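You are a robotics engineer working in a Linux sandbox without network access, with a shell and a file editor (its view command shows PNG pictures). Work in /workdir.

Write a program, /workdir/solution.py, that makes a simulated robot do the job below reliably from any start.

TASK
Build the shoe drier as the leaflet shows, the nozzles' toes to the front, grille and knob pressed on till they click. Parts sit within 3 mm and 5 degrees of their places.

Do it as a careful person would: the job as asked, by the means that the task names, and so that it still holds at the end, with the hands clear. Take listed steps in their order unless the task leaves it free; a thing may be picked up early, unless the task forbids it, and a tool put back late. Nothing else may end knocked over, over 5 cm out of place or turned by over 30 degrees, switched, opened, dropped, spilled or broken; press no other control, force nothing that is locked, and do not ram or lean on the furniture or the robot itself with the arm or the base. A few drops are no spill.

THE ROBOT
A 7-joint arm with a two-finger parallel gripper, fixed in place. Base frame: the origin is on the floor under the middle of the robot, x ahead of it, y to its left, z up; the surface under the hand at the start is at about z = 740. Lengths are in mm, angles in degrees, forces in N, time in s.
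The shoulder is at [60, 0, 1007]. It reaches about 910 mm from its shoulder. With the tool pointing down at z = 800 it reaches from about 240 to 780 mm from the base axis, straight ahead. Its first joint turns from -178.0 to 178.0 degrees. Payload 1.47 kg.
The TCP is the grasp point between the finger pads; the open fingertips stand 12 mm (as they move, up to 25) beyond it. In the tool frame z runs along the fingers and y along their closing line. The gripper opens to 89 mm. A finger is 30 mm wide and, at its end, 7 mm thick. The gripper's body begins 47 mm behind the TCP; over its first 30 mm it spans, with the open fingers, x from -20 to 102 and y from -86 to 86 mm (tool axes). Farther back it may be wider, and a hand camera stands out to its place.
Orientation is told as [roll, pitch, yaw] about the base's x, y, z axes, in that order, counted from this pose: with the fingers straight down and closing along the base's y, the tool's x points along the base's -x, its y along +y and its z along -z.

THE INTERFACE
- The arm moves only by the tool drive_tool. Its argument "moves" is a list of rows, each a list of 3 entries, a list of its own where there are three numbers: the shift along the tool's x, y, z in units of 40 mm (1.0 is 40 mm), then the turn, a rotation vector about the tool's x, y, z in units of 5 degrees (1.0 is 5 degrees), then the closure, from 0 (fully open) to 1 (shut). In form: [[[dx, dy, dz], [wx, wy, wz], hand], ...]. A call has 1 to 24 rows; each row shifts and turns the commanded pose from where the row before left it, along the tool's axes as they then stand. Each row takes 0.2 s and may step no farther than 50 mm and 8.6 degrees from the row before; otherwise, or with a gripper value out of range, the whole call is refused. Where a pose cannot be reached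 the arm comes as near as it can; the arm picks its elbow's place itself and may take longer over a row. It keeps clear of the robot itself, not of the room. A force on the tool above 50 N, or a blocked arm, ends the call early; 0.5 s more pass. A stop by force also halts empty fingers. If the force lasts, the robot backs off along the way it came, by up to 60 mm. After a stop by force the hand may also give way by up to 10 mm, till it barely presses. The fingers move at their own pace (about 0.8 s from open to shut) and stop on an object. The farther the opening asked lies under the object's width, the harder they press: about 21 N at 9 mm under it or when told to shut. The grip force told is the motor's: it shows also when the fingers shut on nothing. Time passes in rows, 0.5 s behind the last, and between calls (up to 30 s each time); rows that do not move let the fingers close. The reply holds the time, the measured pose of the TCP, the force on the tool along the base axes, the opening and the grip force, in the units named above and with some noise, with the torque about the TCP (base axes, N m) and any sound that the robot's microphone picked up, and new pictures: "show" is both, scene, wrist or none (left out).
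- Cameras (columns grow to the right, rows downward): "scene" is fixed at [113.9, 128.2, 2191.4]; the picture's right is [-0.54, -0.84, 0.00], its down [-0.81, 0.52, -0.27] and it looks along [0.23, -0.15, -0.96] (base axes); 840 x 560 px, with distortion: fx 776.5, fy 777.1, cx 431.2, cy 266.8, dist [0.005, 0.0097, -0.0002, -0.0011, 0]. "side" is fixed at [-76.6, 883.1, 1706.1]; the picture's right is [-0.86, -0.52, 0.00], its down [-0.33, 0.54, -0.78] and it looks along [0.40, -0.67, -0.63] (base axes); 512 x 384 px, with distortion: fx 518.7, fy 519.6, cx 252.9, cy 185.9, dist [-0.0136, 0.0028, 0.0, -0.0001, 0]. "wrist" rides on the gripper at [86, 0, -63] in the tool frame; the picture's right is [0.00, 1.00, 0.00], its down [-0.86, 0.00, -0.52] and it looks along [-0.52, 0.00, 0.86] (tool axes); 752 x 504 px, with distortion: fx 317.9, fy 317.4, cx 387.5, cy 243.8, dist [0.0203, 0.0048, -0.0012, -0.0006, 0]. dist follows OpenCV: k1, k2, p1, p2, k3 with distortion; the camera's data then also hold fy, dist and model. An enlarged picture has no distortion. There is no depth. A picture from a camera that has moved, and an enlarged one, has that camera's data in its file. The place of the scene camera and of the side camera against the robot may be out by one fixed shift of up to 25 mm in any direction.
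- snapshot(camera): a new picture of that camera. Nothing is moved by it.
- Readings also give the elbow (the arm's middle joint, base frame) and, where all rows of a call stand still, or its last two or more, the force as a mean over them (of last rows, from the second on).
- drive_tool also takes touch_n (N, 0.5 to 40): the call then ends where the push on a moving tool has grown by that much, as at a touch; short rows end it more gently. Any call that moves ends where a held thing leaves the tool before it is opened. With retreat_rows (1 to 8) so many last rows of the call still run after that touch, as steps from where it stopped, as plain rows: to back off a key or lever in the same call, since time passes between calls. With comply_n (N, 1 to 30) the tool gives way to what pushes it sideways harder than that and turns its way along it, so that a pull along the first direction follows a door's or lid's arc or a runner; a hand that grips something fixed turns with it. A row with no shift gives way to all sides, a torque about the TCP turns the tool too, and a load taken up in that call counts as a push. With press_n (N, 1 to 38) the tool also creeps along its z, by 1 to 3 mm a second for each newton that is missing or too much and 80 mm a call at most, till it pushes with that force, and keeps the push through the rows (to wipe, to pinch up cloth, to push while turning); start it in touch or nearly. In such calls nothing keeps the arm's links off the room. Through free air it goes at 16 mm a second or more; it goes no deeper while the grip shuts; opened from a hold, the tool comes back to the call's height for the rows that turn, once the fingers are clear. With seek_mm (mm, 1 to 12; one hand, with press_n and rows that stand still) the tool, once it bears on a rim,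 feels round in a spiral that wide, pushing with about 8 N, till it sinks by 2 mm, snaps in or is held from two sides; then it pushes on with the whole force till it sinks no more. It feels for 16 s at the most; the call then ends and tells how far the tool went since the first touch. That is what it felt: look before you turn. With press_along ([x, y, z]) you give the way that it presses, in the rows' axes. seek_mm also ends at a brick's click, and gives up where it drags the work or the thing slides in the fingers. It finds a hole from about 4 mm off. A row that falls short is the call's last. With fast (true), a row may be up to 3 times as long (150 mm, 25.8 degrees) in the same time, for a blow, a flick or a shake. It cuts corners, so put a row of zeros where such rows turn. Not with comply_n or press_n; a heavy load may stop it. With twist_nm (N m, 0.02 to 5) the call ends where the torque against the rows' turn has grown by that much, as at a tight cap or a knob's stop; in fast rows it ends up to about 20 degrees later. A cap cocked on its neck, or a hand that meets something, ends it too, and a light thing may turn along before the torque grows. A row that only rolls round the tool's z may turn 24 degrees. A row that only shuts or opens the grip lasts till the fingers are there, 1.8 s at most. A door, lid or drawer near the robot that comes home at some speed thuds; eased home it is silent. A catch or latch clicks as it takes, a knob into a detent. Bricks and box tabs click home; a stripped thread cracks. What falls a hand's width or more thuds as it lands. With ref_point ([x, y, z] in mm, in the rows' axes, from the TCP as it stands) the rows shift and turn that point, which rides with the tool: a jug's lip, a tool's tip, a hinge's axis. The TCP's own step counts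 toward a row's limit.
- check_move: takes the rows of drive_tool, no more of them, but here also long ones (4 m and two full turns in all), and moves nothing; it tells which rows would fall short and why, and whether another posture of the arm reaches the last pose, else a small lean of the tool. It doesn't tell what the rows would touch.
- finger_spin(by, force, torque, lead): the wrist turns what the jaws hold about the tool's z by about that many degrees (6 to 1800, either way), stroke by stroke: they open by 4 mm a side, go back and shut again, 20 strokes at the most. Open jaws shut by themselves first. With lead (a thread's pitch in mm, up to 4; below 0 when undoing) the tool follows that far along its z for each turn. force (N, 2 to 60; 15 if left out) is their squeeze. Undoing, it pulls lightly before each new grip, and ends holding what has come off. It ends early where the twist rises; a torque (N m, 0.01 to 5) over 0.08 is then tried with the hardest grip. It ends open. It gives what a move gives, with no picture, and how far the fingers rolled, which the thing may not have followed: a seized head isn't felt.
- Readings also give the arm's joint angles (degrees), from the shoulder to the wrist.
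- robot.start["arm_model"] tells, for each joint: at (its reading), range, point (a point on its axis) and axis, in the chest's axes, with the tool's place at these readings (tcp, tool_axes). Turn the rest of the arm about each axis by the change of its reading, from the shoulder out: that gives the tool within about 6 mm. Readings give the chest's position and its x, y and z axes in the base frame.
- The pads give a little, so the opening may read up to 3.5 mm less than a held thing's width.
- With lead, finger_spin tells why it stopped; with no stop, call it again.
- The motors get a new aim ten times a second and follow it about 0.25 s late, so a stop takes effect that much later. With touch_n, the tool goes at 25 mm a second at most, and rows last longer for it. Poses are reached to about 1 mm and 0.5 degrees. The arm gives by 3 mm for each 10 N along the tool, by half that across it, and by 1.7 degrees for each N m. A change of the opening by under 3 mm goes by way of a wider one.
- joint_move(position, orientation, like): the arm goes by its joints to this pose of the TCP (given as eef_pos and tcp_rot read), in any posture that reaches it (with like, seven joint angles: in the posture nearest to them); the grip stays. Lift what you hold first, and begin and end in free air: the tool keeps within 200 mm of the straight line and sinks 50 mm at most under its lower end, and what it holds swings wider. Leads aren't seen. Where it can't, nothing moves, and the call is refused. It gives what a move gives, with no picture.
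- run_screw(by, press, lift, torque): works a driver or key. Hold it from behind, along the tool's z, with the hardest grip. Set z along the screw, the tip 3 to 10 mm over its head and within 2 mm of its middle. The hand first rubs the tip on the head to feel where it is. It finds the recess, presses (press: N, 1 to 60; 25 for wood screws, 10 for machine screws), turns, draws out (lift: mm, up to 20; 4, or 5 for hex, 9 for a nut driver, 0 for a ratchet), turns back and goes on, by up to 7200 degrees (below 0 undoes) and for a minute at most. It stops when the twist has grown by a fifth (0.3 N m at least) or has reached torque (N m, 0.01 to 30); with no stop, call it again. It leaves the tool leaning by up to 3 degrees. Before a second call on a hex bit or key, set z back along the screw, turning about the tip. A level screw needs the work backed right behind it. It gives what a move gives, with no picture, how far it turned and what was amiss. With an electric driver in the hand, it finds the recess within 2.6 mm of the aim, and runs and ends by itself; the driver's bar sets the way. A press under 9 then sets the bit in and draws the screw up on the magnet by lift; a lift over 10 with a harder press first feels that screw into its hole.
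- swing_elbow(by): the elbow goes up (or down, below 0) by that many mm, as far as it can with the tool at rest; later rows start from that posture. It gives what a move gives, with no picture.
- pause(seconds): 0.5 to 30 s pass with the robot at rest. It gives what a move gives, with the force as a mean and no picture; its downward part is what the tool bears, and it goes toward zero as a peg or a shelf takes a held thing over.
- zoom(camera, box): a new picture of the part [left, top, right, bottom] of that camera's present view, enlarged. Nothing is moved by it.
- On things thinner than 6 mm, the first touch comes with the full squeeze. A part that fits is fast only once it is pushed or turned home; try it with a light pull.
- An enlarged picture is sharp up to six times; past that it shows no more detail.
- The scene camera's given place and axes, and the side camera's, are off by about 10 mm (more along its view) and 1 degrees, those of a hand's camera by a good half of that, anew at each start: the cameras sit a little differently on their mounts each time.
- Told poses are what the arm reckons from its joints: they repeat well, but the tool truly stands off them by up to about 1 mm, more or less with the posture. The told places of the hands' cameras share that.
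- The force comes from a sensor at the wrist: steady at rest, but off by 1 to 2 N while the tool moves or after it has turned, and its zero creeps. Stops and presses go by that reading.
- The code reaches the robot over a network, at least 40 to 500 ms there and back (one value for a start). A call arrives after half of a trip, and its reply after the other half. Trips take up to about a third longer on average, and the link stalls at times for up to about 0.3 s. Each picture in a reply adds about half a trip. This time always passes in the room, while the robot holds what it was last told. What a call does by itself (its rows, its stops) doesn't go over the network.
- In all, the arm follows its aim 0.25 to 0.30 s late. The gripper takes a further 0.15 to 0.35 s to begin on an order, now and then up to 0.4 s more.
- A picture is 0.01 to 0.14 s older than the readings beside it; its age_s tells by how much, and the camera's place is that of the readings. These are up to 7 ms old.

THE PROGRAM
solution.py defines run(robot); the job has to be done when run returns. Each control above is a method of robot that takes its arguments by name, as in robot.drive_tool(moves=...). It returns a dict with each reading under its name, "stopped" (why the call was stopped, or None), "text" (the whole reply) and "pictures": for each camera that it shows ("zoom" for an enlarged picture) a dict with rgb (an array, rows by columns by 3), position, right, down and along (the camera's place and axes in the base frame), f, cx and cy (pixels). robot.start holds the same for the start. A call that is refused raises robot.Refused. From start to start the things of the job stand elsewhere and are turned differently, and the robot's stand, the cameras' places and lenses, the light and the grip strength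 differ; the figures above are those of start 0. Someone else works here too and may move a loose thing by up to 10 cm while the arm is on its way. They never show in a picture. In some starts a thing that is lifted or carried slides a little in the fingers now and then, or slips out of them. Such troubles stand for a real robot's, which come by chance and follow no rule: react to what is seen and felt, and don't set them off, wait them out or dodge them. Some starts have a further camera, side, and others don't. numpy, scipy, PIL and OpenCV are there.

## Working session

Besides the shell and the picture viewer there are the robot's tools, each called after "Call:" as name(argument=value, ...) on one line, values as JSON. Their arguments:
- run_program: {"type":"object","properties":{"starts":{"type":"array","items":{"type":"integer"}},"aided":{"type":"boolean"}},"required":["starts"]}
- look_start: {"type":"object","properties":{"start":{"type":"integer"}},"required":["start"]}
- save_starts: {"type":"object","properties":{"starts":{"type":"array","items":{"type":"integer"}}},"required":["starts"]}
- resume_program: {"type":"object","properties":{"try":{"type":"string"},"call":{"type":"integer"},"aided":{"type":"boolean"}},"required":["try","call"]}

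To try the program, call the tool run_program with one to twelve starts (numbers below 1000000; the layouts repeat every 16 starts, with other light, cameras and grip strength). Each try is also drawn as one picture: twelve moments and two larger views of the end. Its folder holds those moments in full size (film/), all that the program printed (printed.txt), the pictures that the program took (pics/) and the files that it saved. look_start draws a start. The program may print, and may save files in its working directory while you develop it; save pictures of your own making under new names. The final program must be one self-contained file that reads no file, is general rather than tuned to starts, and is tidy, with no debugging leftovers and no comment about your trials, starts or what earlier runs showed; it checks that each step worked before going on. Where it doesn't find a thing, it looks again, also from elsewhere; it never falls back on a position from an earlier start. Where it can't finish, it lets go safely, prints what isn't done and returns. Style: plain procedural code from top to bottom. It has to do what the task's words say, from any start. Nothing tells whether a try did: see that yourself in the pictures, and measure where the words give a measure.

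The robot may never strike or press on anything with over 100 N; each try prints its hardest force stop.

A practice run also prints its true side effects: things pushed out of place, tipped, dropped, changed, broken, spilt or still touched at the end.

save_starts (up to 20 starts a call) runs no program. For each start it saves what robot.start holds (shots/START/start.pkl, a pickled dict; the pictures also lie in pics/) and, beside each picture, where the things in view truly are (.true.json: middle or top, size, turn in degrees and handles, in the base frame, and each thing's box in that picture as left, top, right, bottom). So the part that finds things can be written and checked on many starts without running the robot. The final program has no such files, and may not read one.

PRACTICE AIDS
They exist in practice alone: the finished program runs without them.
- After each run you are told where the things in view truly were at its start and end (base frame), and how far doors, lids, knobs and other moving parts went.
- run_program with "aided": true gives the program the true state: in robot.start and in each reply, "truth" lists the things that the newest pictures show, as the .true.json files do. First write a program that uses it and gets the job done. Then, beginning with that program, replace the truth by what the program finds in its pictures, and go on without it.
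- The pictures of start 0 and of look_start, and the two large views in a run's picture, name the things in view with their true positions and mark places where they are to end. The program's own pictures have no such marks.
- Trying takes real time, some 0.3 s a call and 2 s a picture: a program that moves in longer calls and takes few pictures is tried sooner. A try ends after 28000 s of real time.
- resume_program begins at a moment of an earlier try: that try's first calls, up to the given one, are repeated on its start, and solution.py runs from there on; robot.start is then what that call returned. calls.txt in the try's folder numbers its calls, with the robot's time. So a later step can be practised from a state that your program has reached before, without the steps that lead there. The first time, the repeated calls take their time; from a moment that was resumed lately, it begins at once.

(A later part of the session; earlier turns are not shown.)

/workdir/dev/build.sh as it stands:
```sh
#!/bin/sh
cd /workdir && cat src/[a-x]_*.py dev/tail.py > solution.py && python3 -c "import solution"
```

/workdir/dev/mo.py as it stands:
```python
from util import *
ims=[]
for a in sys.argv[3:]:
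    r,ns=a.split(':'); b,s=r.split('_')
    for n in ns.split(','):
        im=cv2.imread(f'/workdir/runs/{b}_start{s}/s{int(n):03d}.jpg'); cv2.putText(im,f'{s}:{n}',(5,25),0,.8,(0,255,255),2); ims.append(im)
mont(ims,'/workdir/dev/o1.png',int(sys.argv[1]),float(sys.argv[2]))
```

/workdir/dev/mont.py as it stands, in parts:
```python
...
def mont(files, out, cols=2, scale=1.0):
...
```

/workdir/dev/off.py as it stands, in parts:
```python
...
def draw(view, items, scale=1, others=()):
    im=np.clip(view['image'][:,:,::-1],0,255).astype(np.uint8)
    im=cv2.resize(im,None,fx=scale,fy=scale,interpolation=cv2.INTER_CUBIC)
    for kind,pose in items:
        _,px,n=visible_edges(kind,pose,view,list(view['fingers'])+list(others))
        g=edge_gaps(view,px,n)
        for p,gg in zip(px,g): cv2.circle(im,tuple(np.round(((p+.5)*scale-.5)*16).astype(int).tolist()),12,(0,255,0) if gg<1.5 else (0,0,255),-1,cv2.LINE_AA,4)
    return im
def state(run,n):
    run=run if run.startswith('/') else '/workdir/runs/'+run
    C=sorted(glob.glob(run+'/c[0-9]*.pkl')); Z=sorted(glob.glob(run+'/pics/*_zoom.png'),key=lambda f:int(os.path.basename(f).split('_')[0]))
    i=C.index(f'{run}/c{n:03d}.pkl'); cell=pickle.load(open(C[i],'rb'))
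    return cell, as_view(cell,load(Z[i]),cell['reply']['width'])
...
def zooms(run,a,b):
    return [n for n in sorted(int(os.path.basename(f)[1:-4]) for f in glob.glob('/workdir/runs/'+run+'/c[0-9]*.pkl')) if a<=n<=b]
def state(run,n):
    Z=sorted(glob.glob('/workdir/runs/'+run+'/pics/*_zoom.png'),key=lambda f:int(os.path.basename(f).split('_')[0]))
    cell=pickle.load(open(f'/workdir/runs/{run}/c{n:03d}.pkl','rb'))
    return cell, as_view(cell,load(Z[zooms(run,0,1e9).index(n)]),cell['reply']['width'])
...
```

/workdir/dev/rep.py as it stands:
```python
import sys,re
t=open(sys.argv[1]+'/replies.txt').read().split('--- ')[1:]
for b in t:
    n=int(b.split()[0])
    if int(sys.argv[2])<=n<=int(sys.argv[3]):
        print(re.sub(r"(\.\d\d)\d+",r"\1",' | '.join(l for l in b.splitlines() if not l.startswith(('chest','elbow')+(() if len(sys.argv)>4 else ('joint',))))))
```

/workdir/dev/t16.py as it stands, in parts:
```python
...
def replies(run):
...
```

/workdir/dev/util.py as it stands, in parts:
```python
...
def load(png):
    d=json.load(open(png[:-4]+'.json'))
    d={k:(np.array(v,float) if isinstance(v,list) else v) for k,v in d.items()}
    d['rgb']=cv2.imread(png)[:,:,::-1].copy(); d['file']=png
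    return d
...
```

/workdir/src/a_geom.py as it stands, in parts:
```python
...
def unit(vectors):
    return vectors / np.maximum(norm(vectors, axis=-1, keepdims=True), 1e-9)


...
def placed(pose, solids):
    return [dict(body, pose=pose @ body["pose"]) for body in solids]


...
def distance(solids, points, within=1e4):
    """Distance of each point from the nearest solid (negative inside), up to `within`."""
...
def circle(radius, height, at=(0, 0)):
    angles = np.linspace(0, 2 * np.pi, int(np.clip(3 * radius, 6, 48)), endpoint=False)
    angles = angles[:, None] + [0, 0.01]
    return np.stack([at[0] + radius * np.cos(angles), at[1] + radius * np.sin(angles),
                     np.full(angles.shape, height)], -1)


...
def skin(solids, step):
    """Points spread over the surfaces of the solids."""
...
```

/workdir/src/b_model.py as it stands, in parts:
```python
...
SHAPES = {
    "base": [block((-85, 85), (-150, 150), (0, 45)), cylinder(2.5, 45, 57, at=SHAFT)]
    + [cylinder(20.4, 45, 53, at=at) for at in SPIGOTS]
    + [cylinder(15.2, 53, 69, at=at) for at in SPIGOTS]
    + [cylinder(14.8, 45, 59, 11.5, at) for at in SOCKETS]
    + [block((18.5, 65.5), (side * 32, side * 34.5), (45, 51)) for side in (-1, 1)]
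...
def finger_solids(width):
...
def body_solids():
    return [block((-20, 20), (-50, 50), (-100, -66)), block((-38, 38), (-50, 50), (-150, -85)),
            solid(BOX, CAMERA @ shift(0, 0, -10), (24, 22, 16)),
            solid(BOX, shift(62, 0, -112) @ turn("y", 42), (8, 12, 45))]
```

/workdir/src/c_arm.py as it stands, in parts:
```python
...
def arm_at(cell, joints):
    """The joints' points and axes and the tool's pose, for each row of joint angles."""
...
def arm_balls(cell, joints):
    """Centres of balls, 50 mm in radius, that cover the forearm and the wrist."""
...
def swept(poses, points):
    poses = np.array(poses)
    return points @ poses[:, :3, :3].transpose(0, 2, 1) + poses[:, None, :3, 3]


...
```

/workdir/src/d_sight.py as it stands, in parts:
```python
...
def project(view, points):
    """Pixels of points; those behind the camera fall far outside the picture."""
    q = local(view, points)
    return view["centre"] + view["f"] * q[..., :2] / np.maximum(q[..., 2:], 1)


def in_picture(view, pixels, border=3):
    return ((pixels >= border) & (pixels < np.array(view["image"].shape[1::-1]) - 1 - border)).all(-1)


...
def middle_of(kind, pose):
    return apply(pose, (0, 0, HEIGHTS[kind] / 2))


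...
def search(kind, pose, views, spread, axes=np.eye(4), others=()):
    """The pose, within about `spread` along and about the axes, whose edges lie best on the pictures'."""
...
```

```bash
cd /workdir; sh dev/build.sh; grep -v " fit " runs/021_start25/log.txt | cut -c1-150; awk '$1>400' runs/021_start25/log.txt | grep "fit \(knob\|cart\|fil\|gri\)" | awk '$6>0.45' | cut -c1-130
```

```text
 67   82.8 stray collar [666.19 254.89 767.63] 1 3
 67   82.8 SURVEY 10 {}
 67   82.8 FLIP cartridge 7.78 0
 71  119.4 see cartridge 0.89 [-2.14  1.43  0.  ] 0.00 s001.jpg
 75  126.5 closed 22.00 21.00 [ 0.34 -0.22  0.63] [ 0.26  0.2  -0.14] [0.50 0.10 0.00] 27.70
 77  128.7 grip cartridge [0.84 0.90 0.83] [ 2.28 -0.11 -2.62] [ 1.17  2.11 -0.54] s002.jpg
 82  137.4 grip cartridge [0.91 0.93 0.85] [-0.57 -0.25  0.39] [ 0.14 -2.41 -1.71] s003.jpg
 84  141.9 lowered [ 0.09 -0.44  4.24] [-0.10 -0.80 0.80] True
 87  145.0 see cartridge 0.94 [-0.59 -0.77  6.51] 2.89 s004.jpg
 99  162.6 views [s005.jpg s006.jpg s007.jpg]
 99  162.6 FLIP cartridge inf 0
 99  162.6 FLIP knob 32.49 1
104  200.4 see knob 0.99 [ 1.63 -1.57  0.  ] 0.00 s008.jpg
108  207.6 closed 29.60 30.00 [0.24 0.01 0.62] [-0.24 -0.4  -0.11] [-0.20 0.10 0.50] 27.90
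110  209.6 grip knob [0.97 0.97 0.94] [0.15 1.25 0.2 ] [-0.47  0.36 -0.3 ] s009.jpg
115  217.2 grip knob [0.99 0.97 0.94] [-0.19  0.05  0.15] [-0.83 -0.03 -0.08] s010.jpg
117  222.2 lowered [0.21 0.31 0.8 ] [-0.30 -0.60 0.70] True
120  225.8 see knob 0.91 [ 5.44  1.3  -0.  ] 1.17 s011.jpg
132  243.1 views [s012.jpg s013.jpg s014.jpg]
132  243.1 FLIP knob 27.38 1
136  265.1 see knob 0.78 [-0.09 -1.33 -0.  ] 2.36 s015.jpg
140  272.5 closed 30.00 30.00 [ 0.34 -0.01  0.6 ] [ 0.02 -0.01  0.02] [0.00 0.60 0.10] 27.60
142  274.7 grip knob [0.89 0.83 0.77] [-0.28  1.24 -0.31] [ 0.68 -0.86  0.53] s016.jpg
146  281.8 grip knob [0.80 0.85 0.81] [-1.52  0.07  1.65] [ 0.3   0.13 -0.2 ] s017.jpg
148  286.6 lowered [-0.1   0.44 -1.94] [0.50 1.20 3.10] False
151  289.9 see knob 0.69 [ 0.41 -1.37 -0.  ] 1.82 s018.jpg
163  306.5 views [s019.jpg s020.jpg s021.jpg]
163  306.5 FLIP knob 14.83 1
167  331.6 see knob 0.87 [-0.04  0.84  0.  ] 3.72 s022.jpg
171  338.6 closed 28.10 30.00 [ 0.95 -0.2   0.4 ] [ 0.25  0.3  -0.08] [0.40 0.40 0.80] 26.30
173  340.6 grip knob [0.89 0.88 0.86] [-0.01  0.62  0.05] [ 0.36 -0.72 -0.83] s023.jpg
177  347.2 grip knob [0.80 0.83 0.84] [ 0.4   0.32 -0.01] [ 0.06 -2.03 -0.04] s024.jpg
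179  351.9 lowered [-0.11  0.75  2.94] [0.60 0.50 0.30] True
182  355.2 see knob 1.00 [0.65 0.8  3.89] 5.87 s025.jpg
194  371.0 views [s026.jpg s027.jpg s028.jpg]
194  371.0 FLIP knob 0.33 0
198  377.2 see knob 0.88 [ 2.36 -1.09  0.  ] 1.33 s029.jpg
202  384.6 closed 30.40 30.00 [0.51 0.11 0.5 ] [ 0.02  0.02 -0.36] [-0.40 -0.40 0.30] 28.00
204  386.8 grip knob [0.82 0.82 0.83] [-1.26  0.82  2.04] [ 0.04 -0.06 -0.52] s030.jpg
208  392.4 grip knob [0.93 0.91 0.85] [ 0.06  0.1  -0.02] [ 0.45 -0.08 -0.54] s031.jpg
210  397.5 lowered [0.2  0.11 0.9 ] [-0.60 0.30 0.30] True
213  400.9 see knob 0.99 [ 0.29 -1.24  4.4 ] 0.48 s032.jpg
214  402.9 STOPPED refused it found no way there; nothing moved
226  419.7 views [s033.jpg s034.jpg s035.jpg]
226  419.7 FLIP filter 22.57 1
231  445.6 see filter 0.88 [ 0.93 -0.88  0.  ] 0.00 s036.jpg
235  452.9 closed 40.00 39.00 [ 0.24 -0.03  0.08] [-0.05 -0.   -0.04] [-0.20 0.20 0.30] 27.60
237  454.9 grip filter [0.97 0.95 0.92] [ 0.39  0.83 -0.23] [0.54 0.41 0.3 ] s037.jpg
242  464.9 grip filter [0.97 0.95 0.92] [-0.54  0.19  0.47] [ 0.03 -0.88  0.16] s038.jpg
244  469.6 lowered [0.42 0.39 1.74] [-0.10 0.80 1.70] True
247  472.8 see filter 0.96 [ 0.92 -0.84  0.  ] 0.28 s039.jpg
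259  490.1 views [s040.jpg s041.jpg s042.jpg]
259  490.1 FLIP filter 12.04 1
263  514.6 see filter 0.91 [-0.55 -0.09  0.  ] 0.03 s043.jpg
267  521.7 closed 40.00 39.00 [-0.18  0.46 -0.08] [ 0.1  -0.    0.33] [-0.50 -0.40 0.20] 28.00
269  523.9 grip filter [0.95 0.94 0.91] [-0.11  0.99 -0.46] [0.36 0.09 0.26] s044.jpg
273  531.1 grip filter [0.94 0.93 0.91] [ 0.37  0.1  -0.38] [-0.13 -0.13 -0.19] s045.jpg
275  536.2 lowered [0.67 0.36 0.69] [-0.10 0.00 0.50] True
278  539.3 see filter 0.98 [-0.47 -0.26  0.  ] 0.17 s046.jpg
290  557.6 views [s047.jpg s048.jpg s049.jpg]
290  557.6 FLIP filter 5.50 0
291  560.3 STOPPED refused it found no way there; nothing moved
294  564.9 see filter 0.94 [ 0.02 -0.15 -0.  ] 0.01 s050.jpg
298  572.3 closed 40.00 39.00 [-0.42 -0.47  0.41] [-0.06 -0.   -0.16] [0.70 -0.10 1.10] 27.80
300  574.3 grip filter [0.93 0.82 0.92] [0.12 1.25 0.3 ] [-0.18  0.3  -0.02] s051.jpg
301  576.4 STOPPED refused it found no way there; nothing moved
304  583.6 grip filter [0.95 0.93 0.91] [ 0.54  0.01 -0.42] [ 0.23 -0.37  0.06] s052.jpg
306  588.1 lowered [-0.22  0.29  0.9 ] [-0.40 -0.20 0.70] True
309  591.9 see filter 0.86 [-0.19  1.81  1.64] 0.22 s053.jpg
321  611.1 views [s054.jpg s055.jpg s056.jpg]
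321  611.1 FLIP grille 18.66 1
326  634.0 see grille 0.97 [-1.47  0.01 -0.  ] 0.00 s057.jpg
330  641.2 closed 55.20 54.00 [0.04 0.06 0.96] [-0.02  0.1  -0.38] [-0.20 -0.20 3.40] 27.60
332  643.4 grip grille [0.91 0.89 0.87] [-0.15  0.69  0.01] [ 0.57  0.68 -0.04] s058.jpg
336  651.6 grip grille [0.97 0.95 0.93] [0.3  0.23 0.04] [-0.19 -0.62 -0.05] s059.jpg
338  656.1 lowered [ 0.56 -0.21  0.64] [-0.30 -0.10 0.60] True
341  659.5 see grille 0.94 [-0.03 -0.53  0.  ] 0.65 s060.jpg
354  677.5 views [s061.jpg s062.jpg s063.jpg]
354  677.5 FLIP grille 7.65 0
358  683.4 see grille 0.97 [-1.72 -0.1   0.  ] 0.01 s064.jpg
362  690.8 closed 54.80 54.00 [ 0.1  -0.17  0.48] [-0.08 -0.1   0.32] [-0.20 -0.20 0.70] 27.70
364  693.1 grip grille [0.97 0.96 0.91] [-0.67  1.09 -0.12] [-0.1  -0.35  0.62] s065.jpg
369  700.6 grip grille [0.99 0.97 0.94] [ 0.22  0.01 -0.4 ] [-0.13  0.4  -0.12] s066.jpg
371  705.5 lowered [-0.33  0.26  0.56] [-0.10 0.20 0.40] True
374  708.6 see grille 0.97 [ 0.33  0.16 -0.  ] 0.00 s067.jpg
386  724.8 views [s068.jpg s069.jpg s070.jpg]
386  724.8 FLIPPED [[cartridge [485.45 381.66 766.94] [-0.01 -1.    0.05]] [cartridge [521.4  186.24 750.28] [ 0. -0.  1.]] [knob [ 470.52 -280.54  77
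429  776.0 stray knob [ 471.07 -278.07  766.62] 0 3
429  776.0 stray air tube [ 368.23 -278.38  776.28] 14987 3
429  776.0 stray air tube [370.47 -32.39 776.28] 14525 3
429  776.0 stray air tube [389.17  45.45 776.28] 14050 3
429  776.0 stray air tube [414.7  213.22 776.28] 13557 3
429  776.0 stray grille [395.85 183.39 775.97] 505 3
429  776.0 stray grille [ 523.27 -364.07  772.56] 437 3
429  776.0 stray grille [ 580.54 -236.83  769.41] 370 3
429  776.0 stray grille [ 512.75 -250.99  770.8 ] 322 3
429  776.0 SURVEY 10 {}
430  776.0 END cpu 310.21
429  776.0 fit knob standing 0.59 False [ 472.41 -278.91  758.88] [-0. -0.  1.]
429  776.0 fit cartridge standing 0.68 False [521.14 186.29 772.13] [0. 0. 1.]
429  776.0 fit filter standing 0.65 False [ 390.79 -127.91  759.08] [-0.  0.  1.]
429  776.0 fit grille standing 0.48 True [393.85 172.15 757.97] [ 0.04 -0.01  1.  ]
429  776.0 fit knob lying 0.59 False [ 472.41 -278.91  758.88] [-0. -0.  1.]
429  776.0 fit knob lying 0.50 False [ 472.61 -278.96  761.28] [-0.   -0.01 -1.  ]
429  776.0 fit cartridge lying 0.68 True [521.14 186.29 772.13] [0. 0. 1.]
429  776.0 fit cartridge lying 0.61 False [484.93 359.78 760.43] [0. 1. 0.]
429  776.0 fit filter lying 0.65 False [ 390.79 -127.91  759.08] [-0.  0.  1.]
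429  776.0 fit filter lying 0.60 True [ 390.69 -127.82  759.08] [-0. -0. -1.]
429  776.0 fit filter lying 0.53 False [316.19 345.08 764.08] [-0.95 -0.28  0.15]
429  776.0 fit grille lying 0.58 False [658.13  22.69 776.11] [-0.98  0.01  0.2 ]
429  776.0 fit grille lying 0.48 True [393.85 172.15 757.97] [ 0.04 -0.01  1.  ]
429  776.0 fit knob leaning 0.59 False [ 472.41 -278.91  758.88] [-0. -0.  1.]
429  776.0 fit knob leaning 0.54 True [ 471.38 -277.56  763.6 ] [-0.    0.42  0.91]
429  776.0 fit knob leaning 0.53 True [ 471.33 -277.03  763.6 ] [-0.    0.42  0.91]
429  776.0 fit knob leaning 0.50 True [ 472.61 -278.96  761.28] [-0.   -0.01 -1.  ]
429  776.0 fit knob leaning 0.49 True [ 472.59 -278.49  760.98] [ 0.01 -0.06 -1.  ]
429  776.0 fit knob leaning 0.47 True [ 471.76 -279.25  760.07] [ 0.07 -0.04 -1.  ]
429  776.0 fit grille leaning 0.58 False [658.13  22.69 776.11] [-0.98  0.01  0.2 ]
429  776.0 fit grille leaning 0.48 False [396.61 175.94 777.25] [0.   0.42 0.91]
429  776.0 fit grille leaning 0.48 True [393.85 172.15 757.97] [ 0.04 -0.01  1.  ]
```

```bash
cd /workdir/dev; python mo.py 4 0.55 021_25:4,5,6,7,12,13,14,33,34,40,41,54,61,62,68,69
```

```text
(no output)
```

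View /workdir/dev/o1.png

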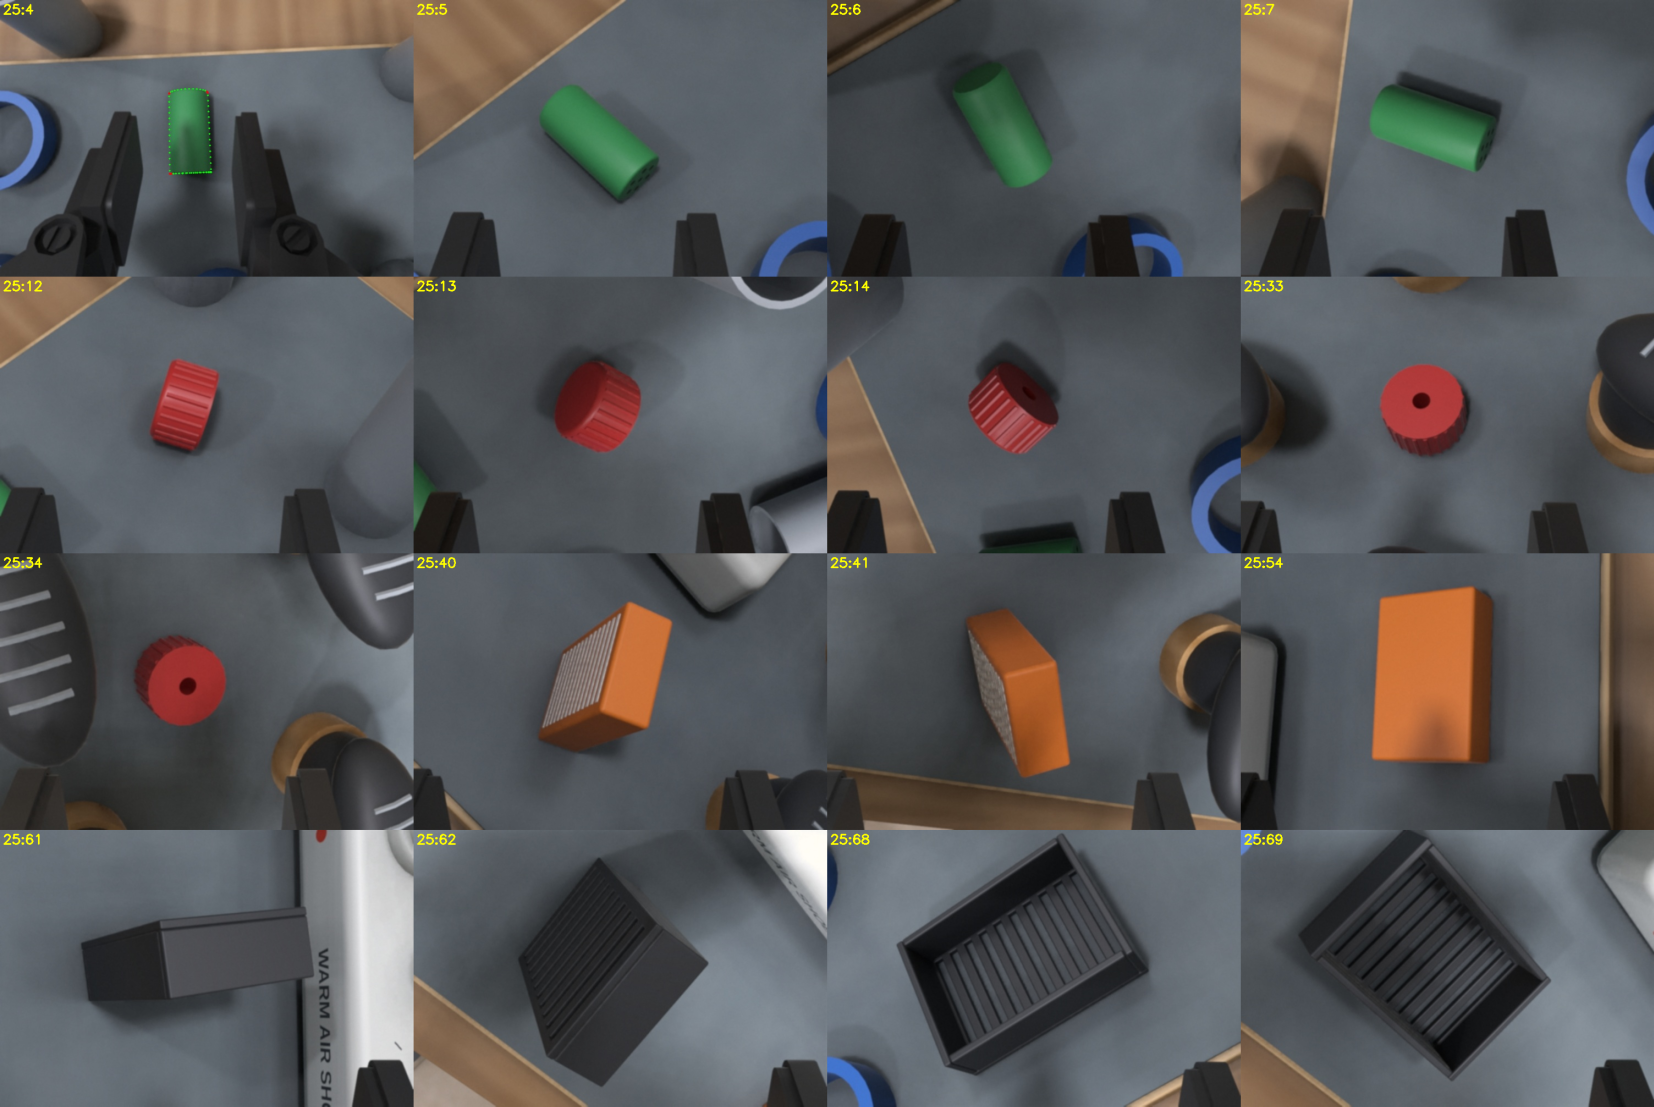

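View /workdir/runs/021_start25/film.png

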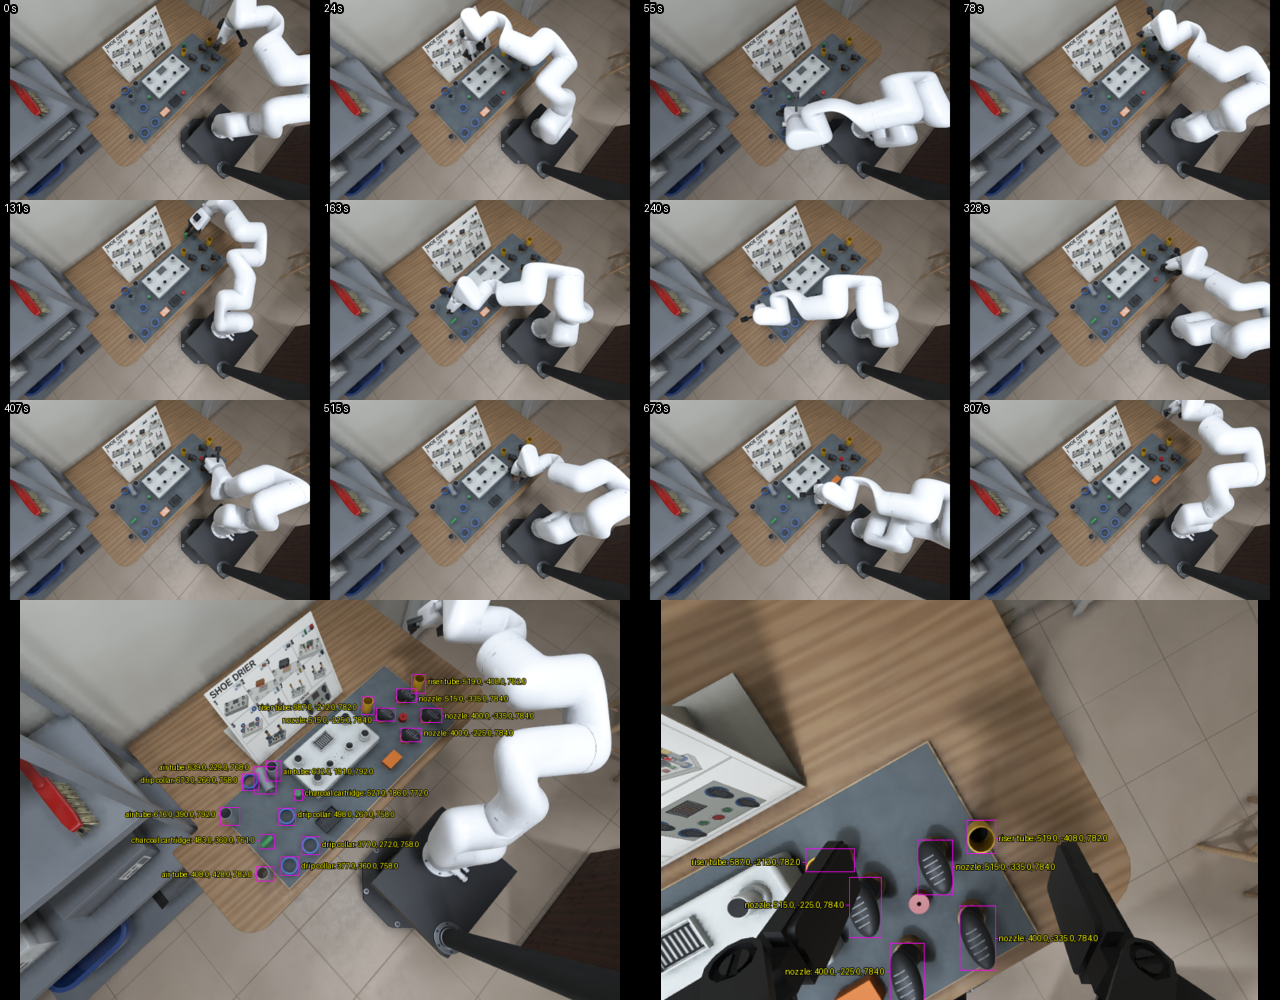

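```bash
cd /workdir/dev; cat > t34.py <<'E'
from off import *
run='021_start25'
cell,v=state(run,82)
for p in cell['parts']:
    if p['kind'] in('air tube','collar'): print(p['kind'],middle_of(p['kind'],p['pose']),p['pose'][:3,2])
P=np.array([610,255,780.]); ims=[]
for n in zooms(run,30,135):
    c,v=state(run,n)
    px=project(v,P)
    if in_picture(v,px,-30):
        im=draw(v,[]); cv2.circle(im,tuple(px.astype(int).tolist()),60,(0,255,255),2); cv2.putText(im,str(n),(5,30),0,1,(0,255,255),2); ims.append(im)
mont(ims,'o1.png',4,.55)
E
python t34.py; ls ../runs/021_start25/film
```

```text
collar [498.59 261.13 758.28] [-0. -0.  1.]
collar [378.46 360.52 758.28] [-0. -0.  1.]
collar [377.56 273.12 758.28] [-0.  0.  1.]
air tube [409.6  428.52 782.78] [-0.  0.  1.]
air tube [619.42 388.72 792.78] [-0.  0.  1.]
air tube [632.56 190.67 792.78] [ 0. -0.  1.]
air tube [592.32 269.99 792.78] [-0.  0.  1.]
collar [674.49 264.91 758.44] [-0.15 -0.    0.99]
00_0s.png
01_24s.png
02_55s.png
03_78s.png
04_131s.png
05_163s.png
06_240s.png
07_328s.png
08_407s.png
09_515s.png
10_673s.png
11_807s.png
```

View /workdir/dev/o1.png

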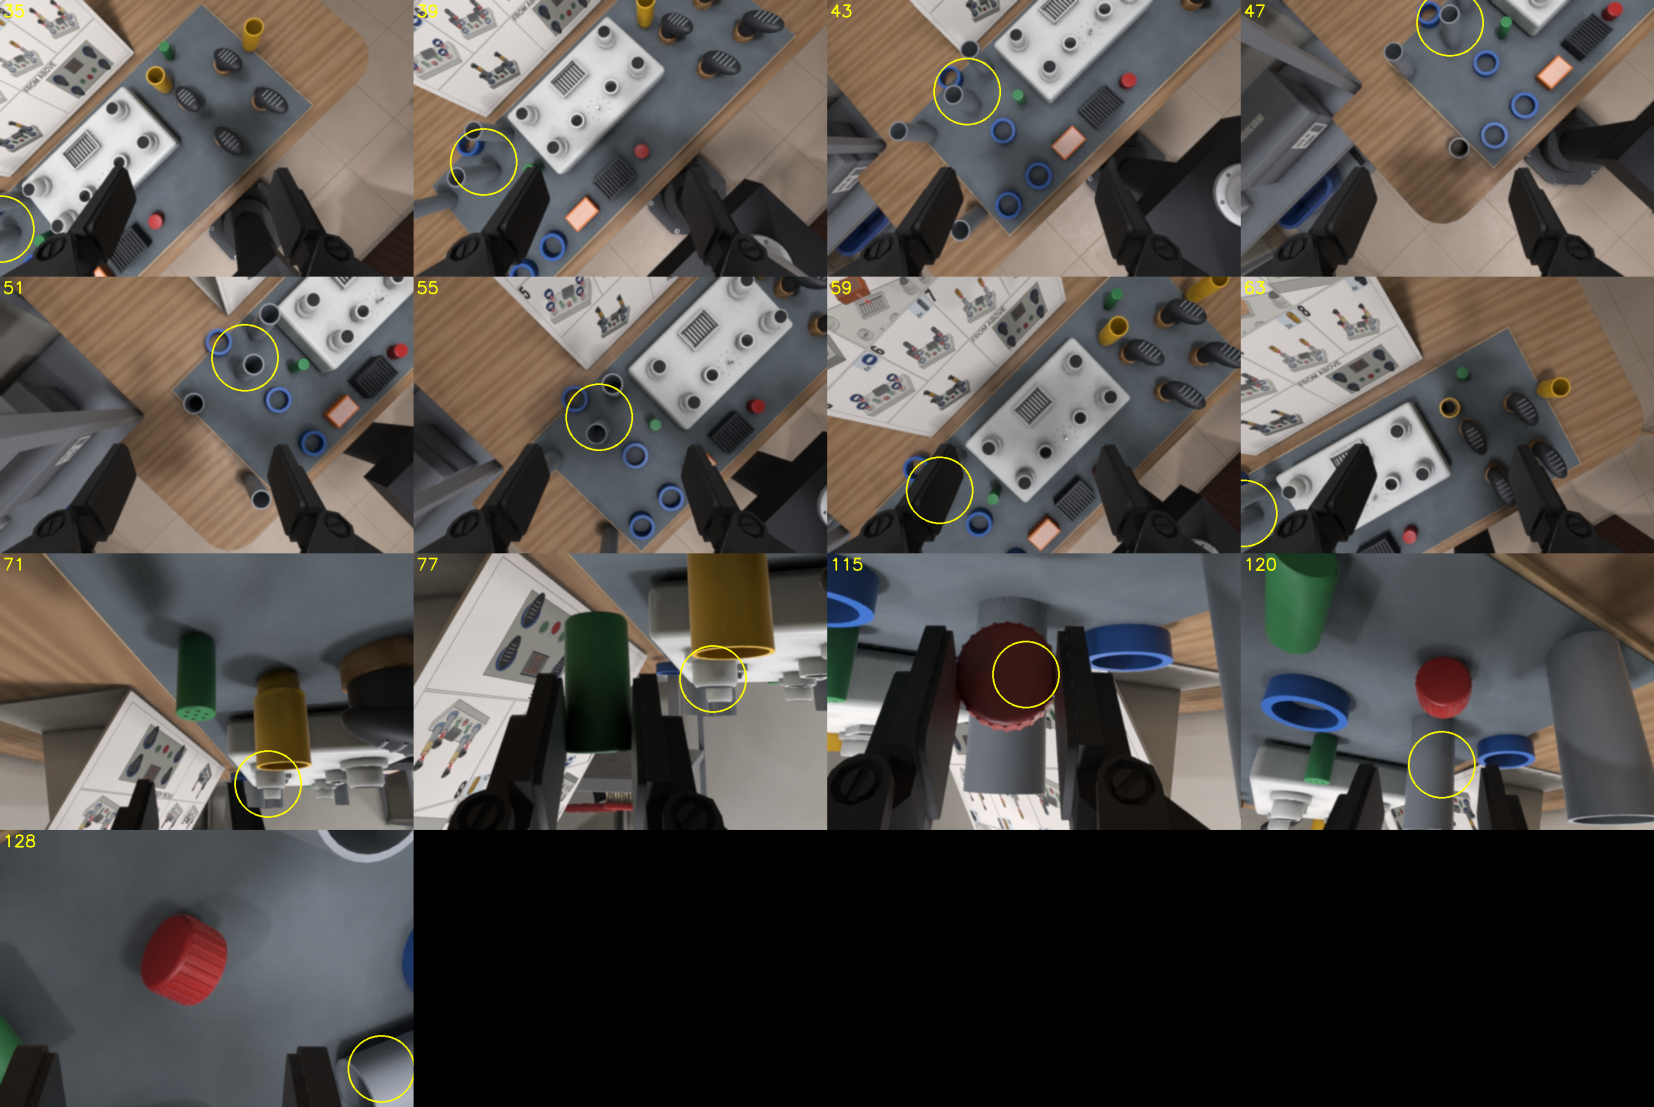

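```bash
cd /workdir; python dev/rep.py runs/021_start25 119 129 j | cut -c1-260; cd dev; cat > t35.py <<'E'
from off import *
import re
run='021_start25'; cell,v=state(run,120)
T=open(f'/workdir/runs/{run}/replies.txt').read().split('--- ')[1:]
J={int(t.split()[0]):np.array(eval(re.search(r'joint angles: (.*)',t).group(1))) for t in T if 'joint angles' in t}
tube=[p for p in cell['parts'] if p['kind']=='air tube'][3]; S=placed(tube['pose'],SHAPES['air tube'])
outline=skin(finger_solids(42)+body_solids(),4); ks=[k for k in sorted(J) if 119<=k<=128]
for a,b in zip(ks,ks[1:]):
    q=np.linspace(J[a],J[b],60); arc=arm_at(cell,q)[2]; d=distance(S,swept(arc,outline)).min(1)
    print(b,T[b-1].split('\n')[0][:30],d.min().round(1),d.argmin(),arc[d.argmin(),:3,3], distance(S,arm_balls(cell,q)).min().round())
E
python t35.py
```

```text
119 drive_tool rows=5 {} | time: 225.8 | eef_pos: [544.6, 360.4, 843.3] | tcp_rot: [-1.9, -34.5, -58.5] | force: [-0.7, 0.2, -0.1] | torque: [-0.02, -0.08, 0.02] | width: 42.4 | gripper_force: 0.1 | joint angles: [50.8, 42.6, -3.9, 79.7, -31.1, 73.1, -59.9] | 
120 zoom rows=0 {'camera': 'wrist', 'box': [155, 43, 624, 357]} | 1.61 times; it has an f, cx and cy of its own
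121 drive_tool rows=4 {} | time: 228.0 | eef_pos: [544.4, 360.7, 934.2] | tcp_rot: [-1.9, -34.5, -58.5] | force: [0.2, 0.0, -0.3] | torque: [-0.02, 0.01, -0.03] | width: 42.4 | gripper_force: 0.1 | joint angles: [51.0, 37.3, -3.4, 73.9, -30.4, 83.0, -65.2] | j
122 joint_move rows=0 {'position': [482.81, 282.14, 933.89], 'orientation': [12.65, 58.59, -125.79], 'like': [90.34, 14.72, -69.33, 154.11, -31.45, -46.21, 18.64]} | time: 231.5 | eef_pos: [482.5, 282.2, 933.9] | tcp_rot: [12.8, 58.4, -125.7] | force: [0.6, 0.
123 drive_tool rows=3 {} | time: 232.9 | eef_pos: [482.1, 282.6, 859.2] | tcp_rot: [12.9, 58.9, -125.5] | force: [0.6, 0.0, -0.1] | torque: [0.05, 0.06, -0.02] | width: 42.4 | gripper_force: 0.0 | joint angles: [77.5, 38.4, -55.0, 151.1, -25.3, -65.1, 26.7] | 
124 zoom rows=0 {'camera': 'wrist', 'box': [284, 176, 492, 315]} | 3.62 times; it has an f, cx and cy of its own
125 drive_tool rows=2 {} | time: 234.6 | eef_pos: [483.1, 282.3, 884.2] | tcp_rot: [13.0, 58.9, -125.5] | force: [0.4, -0.2, 0.0] | torque: [0.06, 0.07, -0.01] | width: 42.4 | gripper_force: 0.1 | joint angles: [80.3, 31.6, -59.0, 152.2, -28.3, -60.0, 25.2] | 
126 joint_move rows=0 {'position': [527.58, 370.69, 893.76], 'orientation': [18.74, 8.19, -113.51], 'like': [46.11, 19.26, -4.73, 109.84, -20.15, 37.41, -8.64]} | time: 237.5 | eef_pos: [527.3, 371.4, 894.3] | tcp_rot: [18.6, 8.4, -113.6] | force: [0.0, 0.4, 0
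127 drive_tool rows=1 {} | time: 238.5 | eef_pos: [527.3, 369.8, 892.6] | tcp_rot: [19.0, 8.2, -113.6] | force: [0.5, 0.2, 0.2] | torque: [-0.01, 0.1, -0.06] | width: 42.4 | gripper_force: 0.1 | joint angles: [45.5, 19.2, -4.0, 110.2, -21.1, 37.2, -7.8] | join
128 zoom rows=0 {'camera': 'wrist', 'box': [282, 173, 491, 313]} | 3.59 times; it has an f, cx and cy of its own
129 drive_tool rows=1 {} | time: 240.1 | eef_pos: [527.3, 369.9, 892.7] | tcp_rot: [19.0, 8.2, -113.6] | force: [0.4, 0.2, 0.0] | mean force: [0.48, 0.07, -0.01] | torque: [0.0, 0.08, -0.05] | width: 42.4 | gripper_force: 0.1 | joint angles: [45.5, 19.2, -4.0,
121 121 drive_tool rows=4 {} 59.8 2 [544.61 360.69 846.45] 243.0
122 122 joint_move rows=0 {'positi 49.6 35 [575.94 341.31 889.45] 229.0
123 123 drive_tool rows=3 {} 59.3 59 [481.96 282.11 858.96] 255.0
125 125 drive_tool rows=2 {} 59.3 0 [481.96 282.11 858.96] 255.0
126 126 joint_move rows=0 {'positi 27.7 24 [533.7  326.42 830.43] 193.0
127 127 drive_tool rows=1 {} 77.9 59 [526.73 370.11 892.24] 269.0
```

```bash
cd /workdir/dev; cat > t36.py <<'E'
from off import *
import re
R=[]
for d in sorted(glob.glob('/workdir/runs/01[89]_*')+glob.glob('/workdir/runs/021_*')):
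    cell=pickle.load(open(sorted(glob.glob(d+'/c[0-9]*.pkl'))[-1],'rb'))
    T=open(d+'/replies.txt').read().split('--- ')[1:]; prev=None
    refused=[int(l.split()[0]) for l in open(d+'/log.txt') if 'refused' in l]
    for t in T:
        if 'joint angles' not in t: continue
        n=int(t.split()[0]); j=np.array(eval(re.search(r'joint angles: (.*)',t).group(1))); tm=float(re.search(r'time: (.*)',t).group(1))
        if prev is not None and ('joint_move' in t.split('\n')[0] or n-1 in refused):
            arc=arm_at(cell,np.linspace(prev,j,30))[2][:,:3,3]; sink=min(arc[0,2],arc[-1,2])-arc[:,2].min()
            dev=norm(np.cross(arc-arc[0],unit(arc[-1]-arc[0])),axis=1).max()
            R.append((sink,dev,np.abs(j-prev).max(),tm-pt))
            if sink>35 or dev>120 or n-1 in refused: print(d[-11:],n,'REFUSED' if n-1 in refused else '',round(sink),round(dev),prev.round(),j.round(),round(tm-pt,1))
        prev,pt=j,tm
R=np.array(R); print(len(R),np.percentile(R,[50,90,99],axis=0))
E
python t36.py; grep -h "GONE" ../runs/01[3-9]*/log.txt | wc -l;  for f in ../runs/01[3-9]*/log.txt; do awk -v f=$f '/PLAN/{p=$0} /GONE/{print f, substr(p,1,60), "||", substr($0,1,70)}' $f; done | cut -c9-200
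```

```text
018_start28 451  7 135 [ 36.  49.   1.  49.   2. 117.   3.] [ 64. -14. -69. 152.   9. -23. -21.] 3.6
018_start28 567  38 43 [ 40.  10.   1.  93. -46.  90.  68.] [-12.  -6.  -2. 109.  23.  65.  -1.] 2.2
018_start33 144 REFUSED 0 16 [-22. -21.  -2. 140.  14.  68. -57.] [-31. -47. -29. 152.  11.  76. -99.] 3.2
018_start36 292  36 37 [ 96.  39.  -5.  46. -31.  78.  82.] [ 65.  32.   7.  56.  28.  76. -63.] 3.7
018_start36 302  63 77 [ 65.  41.   8.  52.  26.  71. -65.] [ 81.  41.  -9.  50. -40. 125. -61.] 2.5
018_start38 724 REFUSED 79 98 [ 20.  16.  31. 152.  26. -45. -30.] [ 37.  49.  -7.  56.  13. 114.  47.] 5.3
018_start38 766  39 43 [ 39.  11.   2.  93. -46.  90.  68.] [-12.  -6.  -2. 109.  23.  65.  -1.] 2.1
018_start39 420  0 152 [-24.  49.   4.  63.   7.  33. -18.] [ 32. -35.   2. 168.  -5.  10.  10.] 3.0
018_start39 444 REFUSED 0 69 [ -7.  27.  26.  85.  45.  54. -46.] [-21.   9.  25. 116.  95.  -5. -96.] 4.1
018_start42 423 REFUSED 0 92 [-66.  52.   4.  56.  26.  97.  27.] [-54.  -7.  42. 151.  -3. -17.   8.] 4.8
018_start43 347  51 71 [ 30.  27.  10.  88.  30.  47. -64.] [ 41.  44.  -7.  55. -42. 112. -60.] 2.4
018_start43 372 REFUSED 0 14 [ 95.  -3. -44. 155. -32. -21.  -2.] [ 72.   8. -28. 119. -10.  26. -35.] 3.4
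018_start43 585  38 44 [ 40.  10.   2.  93. -46.  90.  68.] [-15.  -6.   1. 109.  23.  65.  -1.] 2.3
018_start44 608  39 43 [ 39.  10.   2.  93. -46.  90.  68.] [-15.  -6.   1. 109.  23.  65.  -1.] 2.3
018_start50 306 REFUSED 7 48 [  45.   53.   -7.   54.  -23.   48. -127.] [ 14.  49. -21.  56.  21.  92. -16.] 5.8
018_start50 570 REFUSED 50 55 [ 56.  26. -28. 120. -32. -12.  55.] [ 50.  42.   6.  73. -36. 101. -71.] 5.5
019_start52 321  36 38 [ 97.  34.  -5.  50. -32.  79.  82.] [ 64.  35.   9.  48.  26.  81. -60.] 3.5
019_start52 331  63 77 [ 65.  42.  10.  51.  25.  72. -64.] [ 80.  39.  -7.  52. -41. 125. -59.] 2.2
019_start54 576  38 43 [ 40.  11.   1.  92. -46.  90.  68.] [-14.  -6.  -0. 109.  23.  65.  -0.] 2.3
019_start56 537  38 43 [ 40.  10.   1.  93. -46.  90.  68.] [-13.  -6.  -1. 109.  23.  65.  -1.] 2.2
019_start58 429 REFUSED 0 114 [-65.  57.   4.  46.  25.  99.  29.] [-58.  -3.  49. 152.   7. -26.   0.] 5.3
019_start59 307  36 86 [ 46.  -2.  15. 131.  18.  15. -46.] [ 41.  45.  -8.  52. -41. 113. -63.] 2.8
019_start59 317  39 59 [ 40.  46.  -6.  66. -39. 103. -53.] [ 46.  19.   1. 102.  -3.  27.   5.] 2.3
019_start59 331  53 89 [ 29.  25.  11.  82.  28.  53. -61.] [ 18.  40.  -7.  52. -41. 122. -60.] 2.4
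019_start59 542  38 43 [ 40.  11.   1.  93. -46.  90.  68.] [-13.  -6.  -1. 109.  23.  65.  -1.] 2.2
019_start63 290  54 59 [ 54.  46.  -8.  50. -31.  66.  91.] [ 18.  49.  14.  54.  45.  56. -78.] 4.1
019_start63 300  42 65 [ 16.  43.  15.  55.  43.  60. -74.] [ 34.  36.  -5.  42. -30. 116. -71.] 2.4
019_start64 308 REFUSED 0 59 [  12.   28.   16.  103.   54.   43. -103.] [ -6.  56. -10.  45.  42. 110.  50.] 5.4
019_start66 382 REFUSED 8 48 [  45.   54.   -7.   53.  -23.   49. -127.] [ 14.  49. -21.  56.  22.  92. -15.] 5.8
021_start25 89  67 120 [  16.    9.   12.  125.   65.   42. -109.] [ 45.   6.  -7. 166.  -4. -51.  -3.] 3.6
021_start25 122  46 59 [ 51.  37.  -3.  74. -30.  83. -65.] [ 92.  16. -72. 154. -33. -47.  20.] 3.5
021_start25 126  55 67 [ 80.  32. -59. 152. -28. -60.  25.] [ 45.  19.  -4. 110. -20.  37.  -8.] 2.9
021_start25 175  52 99 [-32. -25.  -7. 161.  49.  41.  75.] [  6.  -5.   5. 149. -60.  69. 142.] 3.1
021_start25 215 REFUSED 30 48 [-32.   9.  -2. 116.   0.  55.  56.] [-60.  -7.  36. 174.  15. -44.   8.] 4.3
021_start25 249  37 56 [-14. -30.   7. 167. -50.  32. -84.] [ -51.  -42.  -11.  175.   58.   51. -152.] 3.1
021_start25 292 REFUSED 21 51 [ 18. -17.  -1. 150.  28.  32.   1.] [ -3.   2.  39. 176.  12. -52.  -2.] 3.5
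021_start25 302 REFUSED 55 64 [  1. -16.  29. 178.  -2. -38.  10.] [ -5. -20.   4. 150. -42.  57. -65.] 5.6
2350 [[  0.    16.79  44.15   2.  ]
 [  0.64  46.78 100.41   2.9 ]
 [ 35.61  84.84 170.36   4.5 ]]
35
013_start27/log.txt 135  251.6 PLAN 4 knob [384.81  31.09 750.45] 1.26 0.00 Fals || 152  281.3 GONE knob [384.77  32.52 750.45] 0.00 s026.jpg
013_start34/log.txt  70  139.2 PLAN 1 grille [487.05 180.58 749.93] 3.32 0.00 Fa ||  84  161.2 GONE grille [486.57 181.47 749.93] 0.01 s011.jpg
013_start35/log.txt  59  124.8 PLAN 1 grille [387.29 130.07 750.41] 4.19 12.00 F ||  61  129.0 GONE grille [387.29 130.07 750.41] 0.42 s008.jpg
013_start48/log.txt  53  120.1 PLAN 1 grille [437.55  30.93 750.06] 4.30 0.00 Fa ||  70  150.4 GONE grille [437.97  29.99 750.06] 0.10 s007.jpg
014_start48/log.txt 164  253.5 PLAN 4 knob [437.42 -50.38 749.94] 1.29 0.00 Fals || 191  291.9 GONE knob [438.29 -49.79 749.94] 0.00 s022.jpg
015_start26/log.txt  67   67.3 PLAN 0 filter [468.11 357.93 749.68] 1.01 0.00 Fa ||  95  119.0 GONE filter [468.21 357.37 749.68] 0.00 s002.jpg
015_start28/log.txt 532  761.6 PLAN 15 nozzle [ 525.75 -174.32  749.9 ] 0.06 0.0 || 560  797.4 GONE nozzle [ 525.24 -175.12  749.9 ] 0.09 s093.jpg
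015_start28/log.txt 560  797.4 PLAN 15 nozzle [ 410.76 -174.18  749.9 ] 0.08 0.0 || 588  846.6 GONE nozzle [ 410.76 -174.84  749.9 ] 0.16 s095.jpg
015_start36/log.txt 261  380.7 PLAN 8 collar [ 60.31 611.79 740.57] 2.44 0.00 Fa || 265  385.8 GONE air tube [112.84 415.73 750.57] 0.36 s041.jpg
015_start36/log.txt 278  397.8 PLAN 8 collar [ 60.31 611.79 740.57] 2.44 0.00 Fa || 282  402.8 GONE air tube [113.03 415.59 750.57] 0.41 s042.jpg
015_start36/log.txt 295  414.6 PLAN 8 collar [ 60.31 611.79 740.57] 2.44 0.00 Fa || 299  419.6 GONE air tube [113.06 415.64 750.57] 0.38 s043.jpg
015_start36/log.txt 325  447.5 PLAN 8 collar [ 60.31 611.79 740.57] 2.44 0.00 Fa || 330  456.1 GONE air tube [112.92 415.83 750.57] 0.37 s047.jpg
015_start36/log.txt 343  467.8 PLAN 8 collar [ 60.31 611.79 740.57] 2.44 0.00 Fa || 347  472.6 GONE air tube [112.95 415.7  750.57] 0.36 s048.jpg
015_start36/log.txt 360  484.4 PLAN 8 collar [ 60.31 611.79 740.57] 2.44 0.00 Fa || 364  490.1 GONE air tube [113.07 415.6  750.57] 0.42 s049.jpg
015_start36/log.txt 377  502.9 PLAN 8 collar [ 60.31 611.79 740.57] 2.44 0.00 Fa || 381  508.0 GONE air tube [113.02 415.48 750.57] 0.36 s050.jpg
015_start36/log.txt 394  519.8 PLAN 8 collar [ 60.31 611.79 740.57] 2.44 0.00 Fa || 398  525.0 GONE air tube [112.97 415.57 750.57] 0.38 s051.jpg
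015_start50/log.txt 410  630.3 PLAN 13 riser [ 721.25 -150.8   749.6 ] 0.00 0.00 || 414  636.6 GONE riser [ 721.25 -150.8   749.6 ] 0.36 s072.jpg
015_start50/log.txt 427  650.1 PLAN 13 riser [ 721.44 -150.46  749.6 ] 0.00 0.00 || 431  657.1 GONE riser [ 721.44 -150.46  749.6 ] 0.31 s073.jpg
015_start50/log.txt 444  671.4 PLAN 13 riser [ 721.49 -150.33  749.6 ] 0.00 0.00 || 448  677.9 GONE riser [ 721.49 -150.33  749.6 ] 0.34 s074.jpg
015_start50/log.txt 474  709.9 PLAN 13 riser [ 721.53 -150.39  749.6 ] 0.00 0.00 || 478  717.3 GONE riser [ 721.53 -150.39  749.6 ] 0.36 s078.jpg
015_start50/log.txt 491  731.8 PLAN 13 riser [ 721.57 -150.27  749.6 ] 0.00 0.00 || 495  738.3 GONE riser [ 721.57 -150.27  749.6 ] 0.41 s079.jpg
015_start50/log.txt 508  752.9 PLAN 13 riser [ 721.45 -150.33  749.6 ] 0.00 0.00 || 512  759.2 GONE riser [ 721.45 -150.33  749.6 ] 0.33 s080.jpg
015_start50/log.txt 525  773.1 PLAN 13 riser [ 721.43 -150.55  749.6 ] 0.00 0.00 || 529  780.5 GONE riser [ 721.43 -150.55  749.6 ] 0.40 s081.jpg
015_start50/log.txt 542  794.1 PLAN 13 riser [ 721.41 -150.36  749.6 ] 0.00 0.00 || 546  800.2 GONE riser [ 721.41 -150.36  749.6 ] 0.42 s082.jpg
018_start33/log.txt 733 1099.9 PLAN 0 filter [279.58 192.92 779.19] 6.87 35.00 T || 754 1136.4 GONE filter [281.1  194.08 778.85] 0.00 s103.jpg
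018_start33/log.txt 733 1099.9 PLAN 0 filter [279.58 192.92 779.19] 6.87 35.00 T || 796 1186.2 GONE grille [749.91 555.6  796.71] 0.00 s104.jpg
018_start33/log.txt 876 1313.4 NO PLAN 0 || 933 1407.6 GONE filter [534.8  101.29 787.38] 0.06 s105.jpg
018_start33/log.txt 1079 1700.9 NO PLAN 0 || 1092 1730.4 GONE grille [542.9  100.22 795.  ] 0.39 s109.jpg
018_start38/log.txt 544  776.2 PLAN 17 nozzle [ 375.54 -277.68  749.48] 2.41 12. || 572  811.2 GONE nozzle [ 375.87 -277.89  749.48] 0.05 s091.jpg
018_start43/log.txt 188  290.4 PLAN 5 collar [623.1  390.92 749.96] 1.40 0.00 Fa || 192  297.9 GONE air tube [359.12 544.09 754.65] 0.21 s026.jpg
018_start44/log.txt 171  255.2 PLAN 4 knob [389.52  28.14 749.25] 1.29 0.00 Fals || 198  292.7 GONE knob [390.01  27.33 749.25] 0.00 s023.jpg
018_start46/log.txt 116  183.6 PLAN 2 cartridge [442.32 151.64 749.62] 0.00 0.00 || 120  189.0 GONE collar [392.01 367.19 739.62] 0.24 s011.jpg
019_start52/log.txt 262  370.3 PLAN 8 collar [ 59.19 609.95 740.12] 2.44 0.00 Fa || 289  401.8 GONE collar [ 59.05 610.23 740.12] 0.00 s042.jpg
019_start54/log.txt 242  373.4 PLAN 7 collar [519.51 354.47 749.92] 1.65 0.00 Fa || 266  405.2 GONE collar [518.94 354.98 749.92] 0.00 s039.jpg
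019_start55/log.txt 404  721.8 PLAN 14 riser [ 806.39 -286.77  758.94] 11.20 125 || 432  769.0 GONE riser [ 806.47 -286.41  758.94] 0.03 s072.jpg
```

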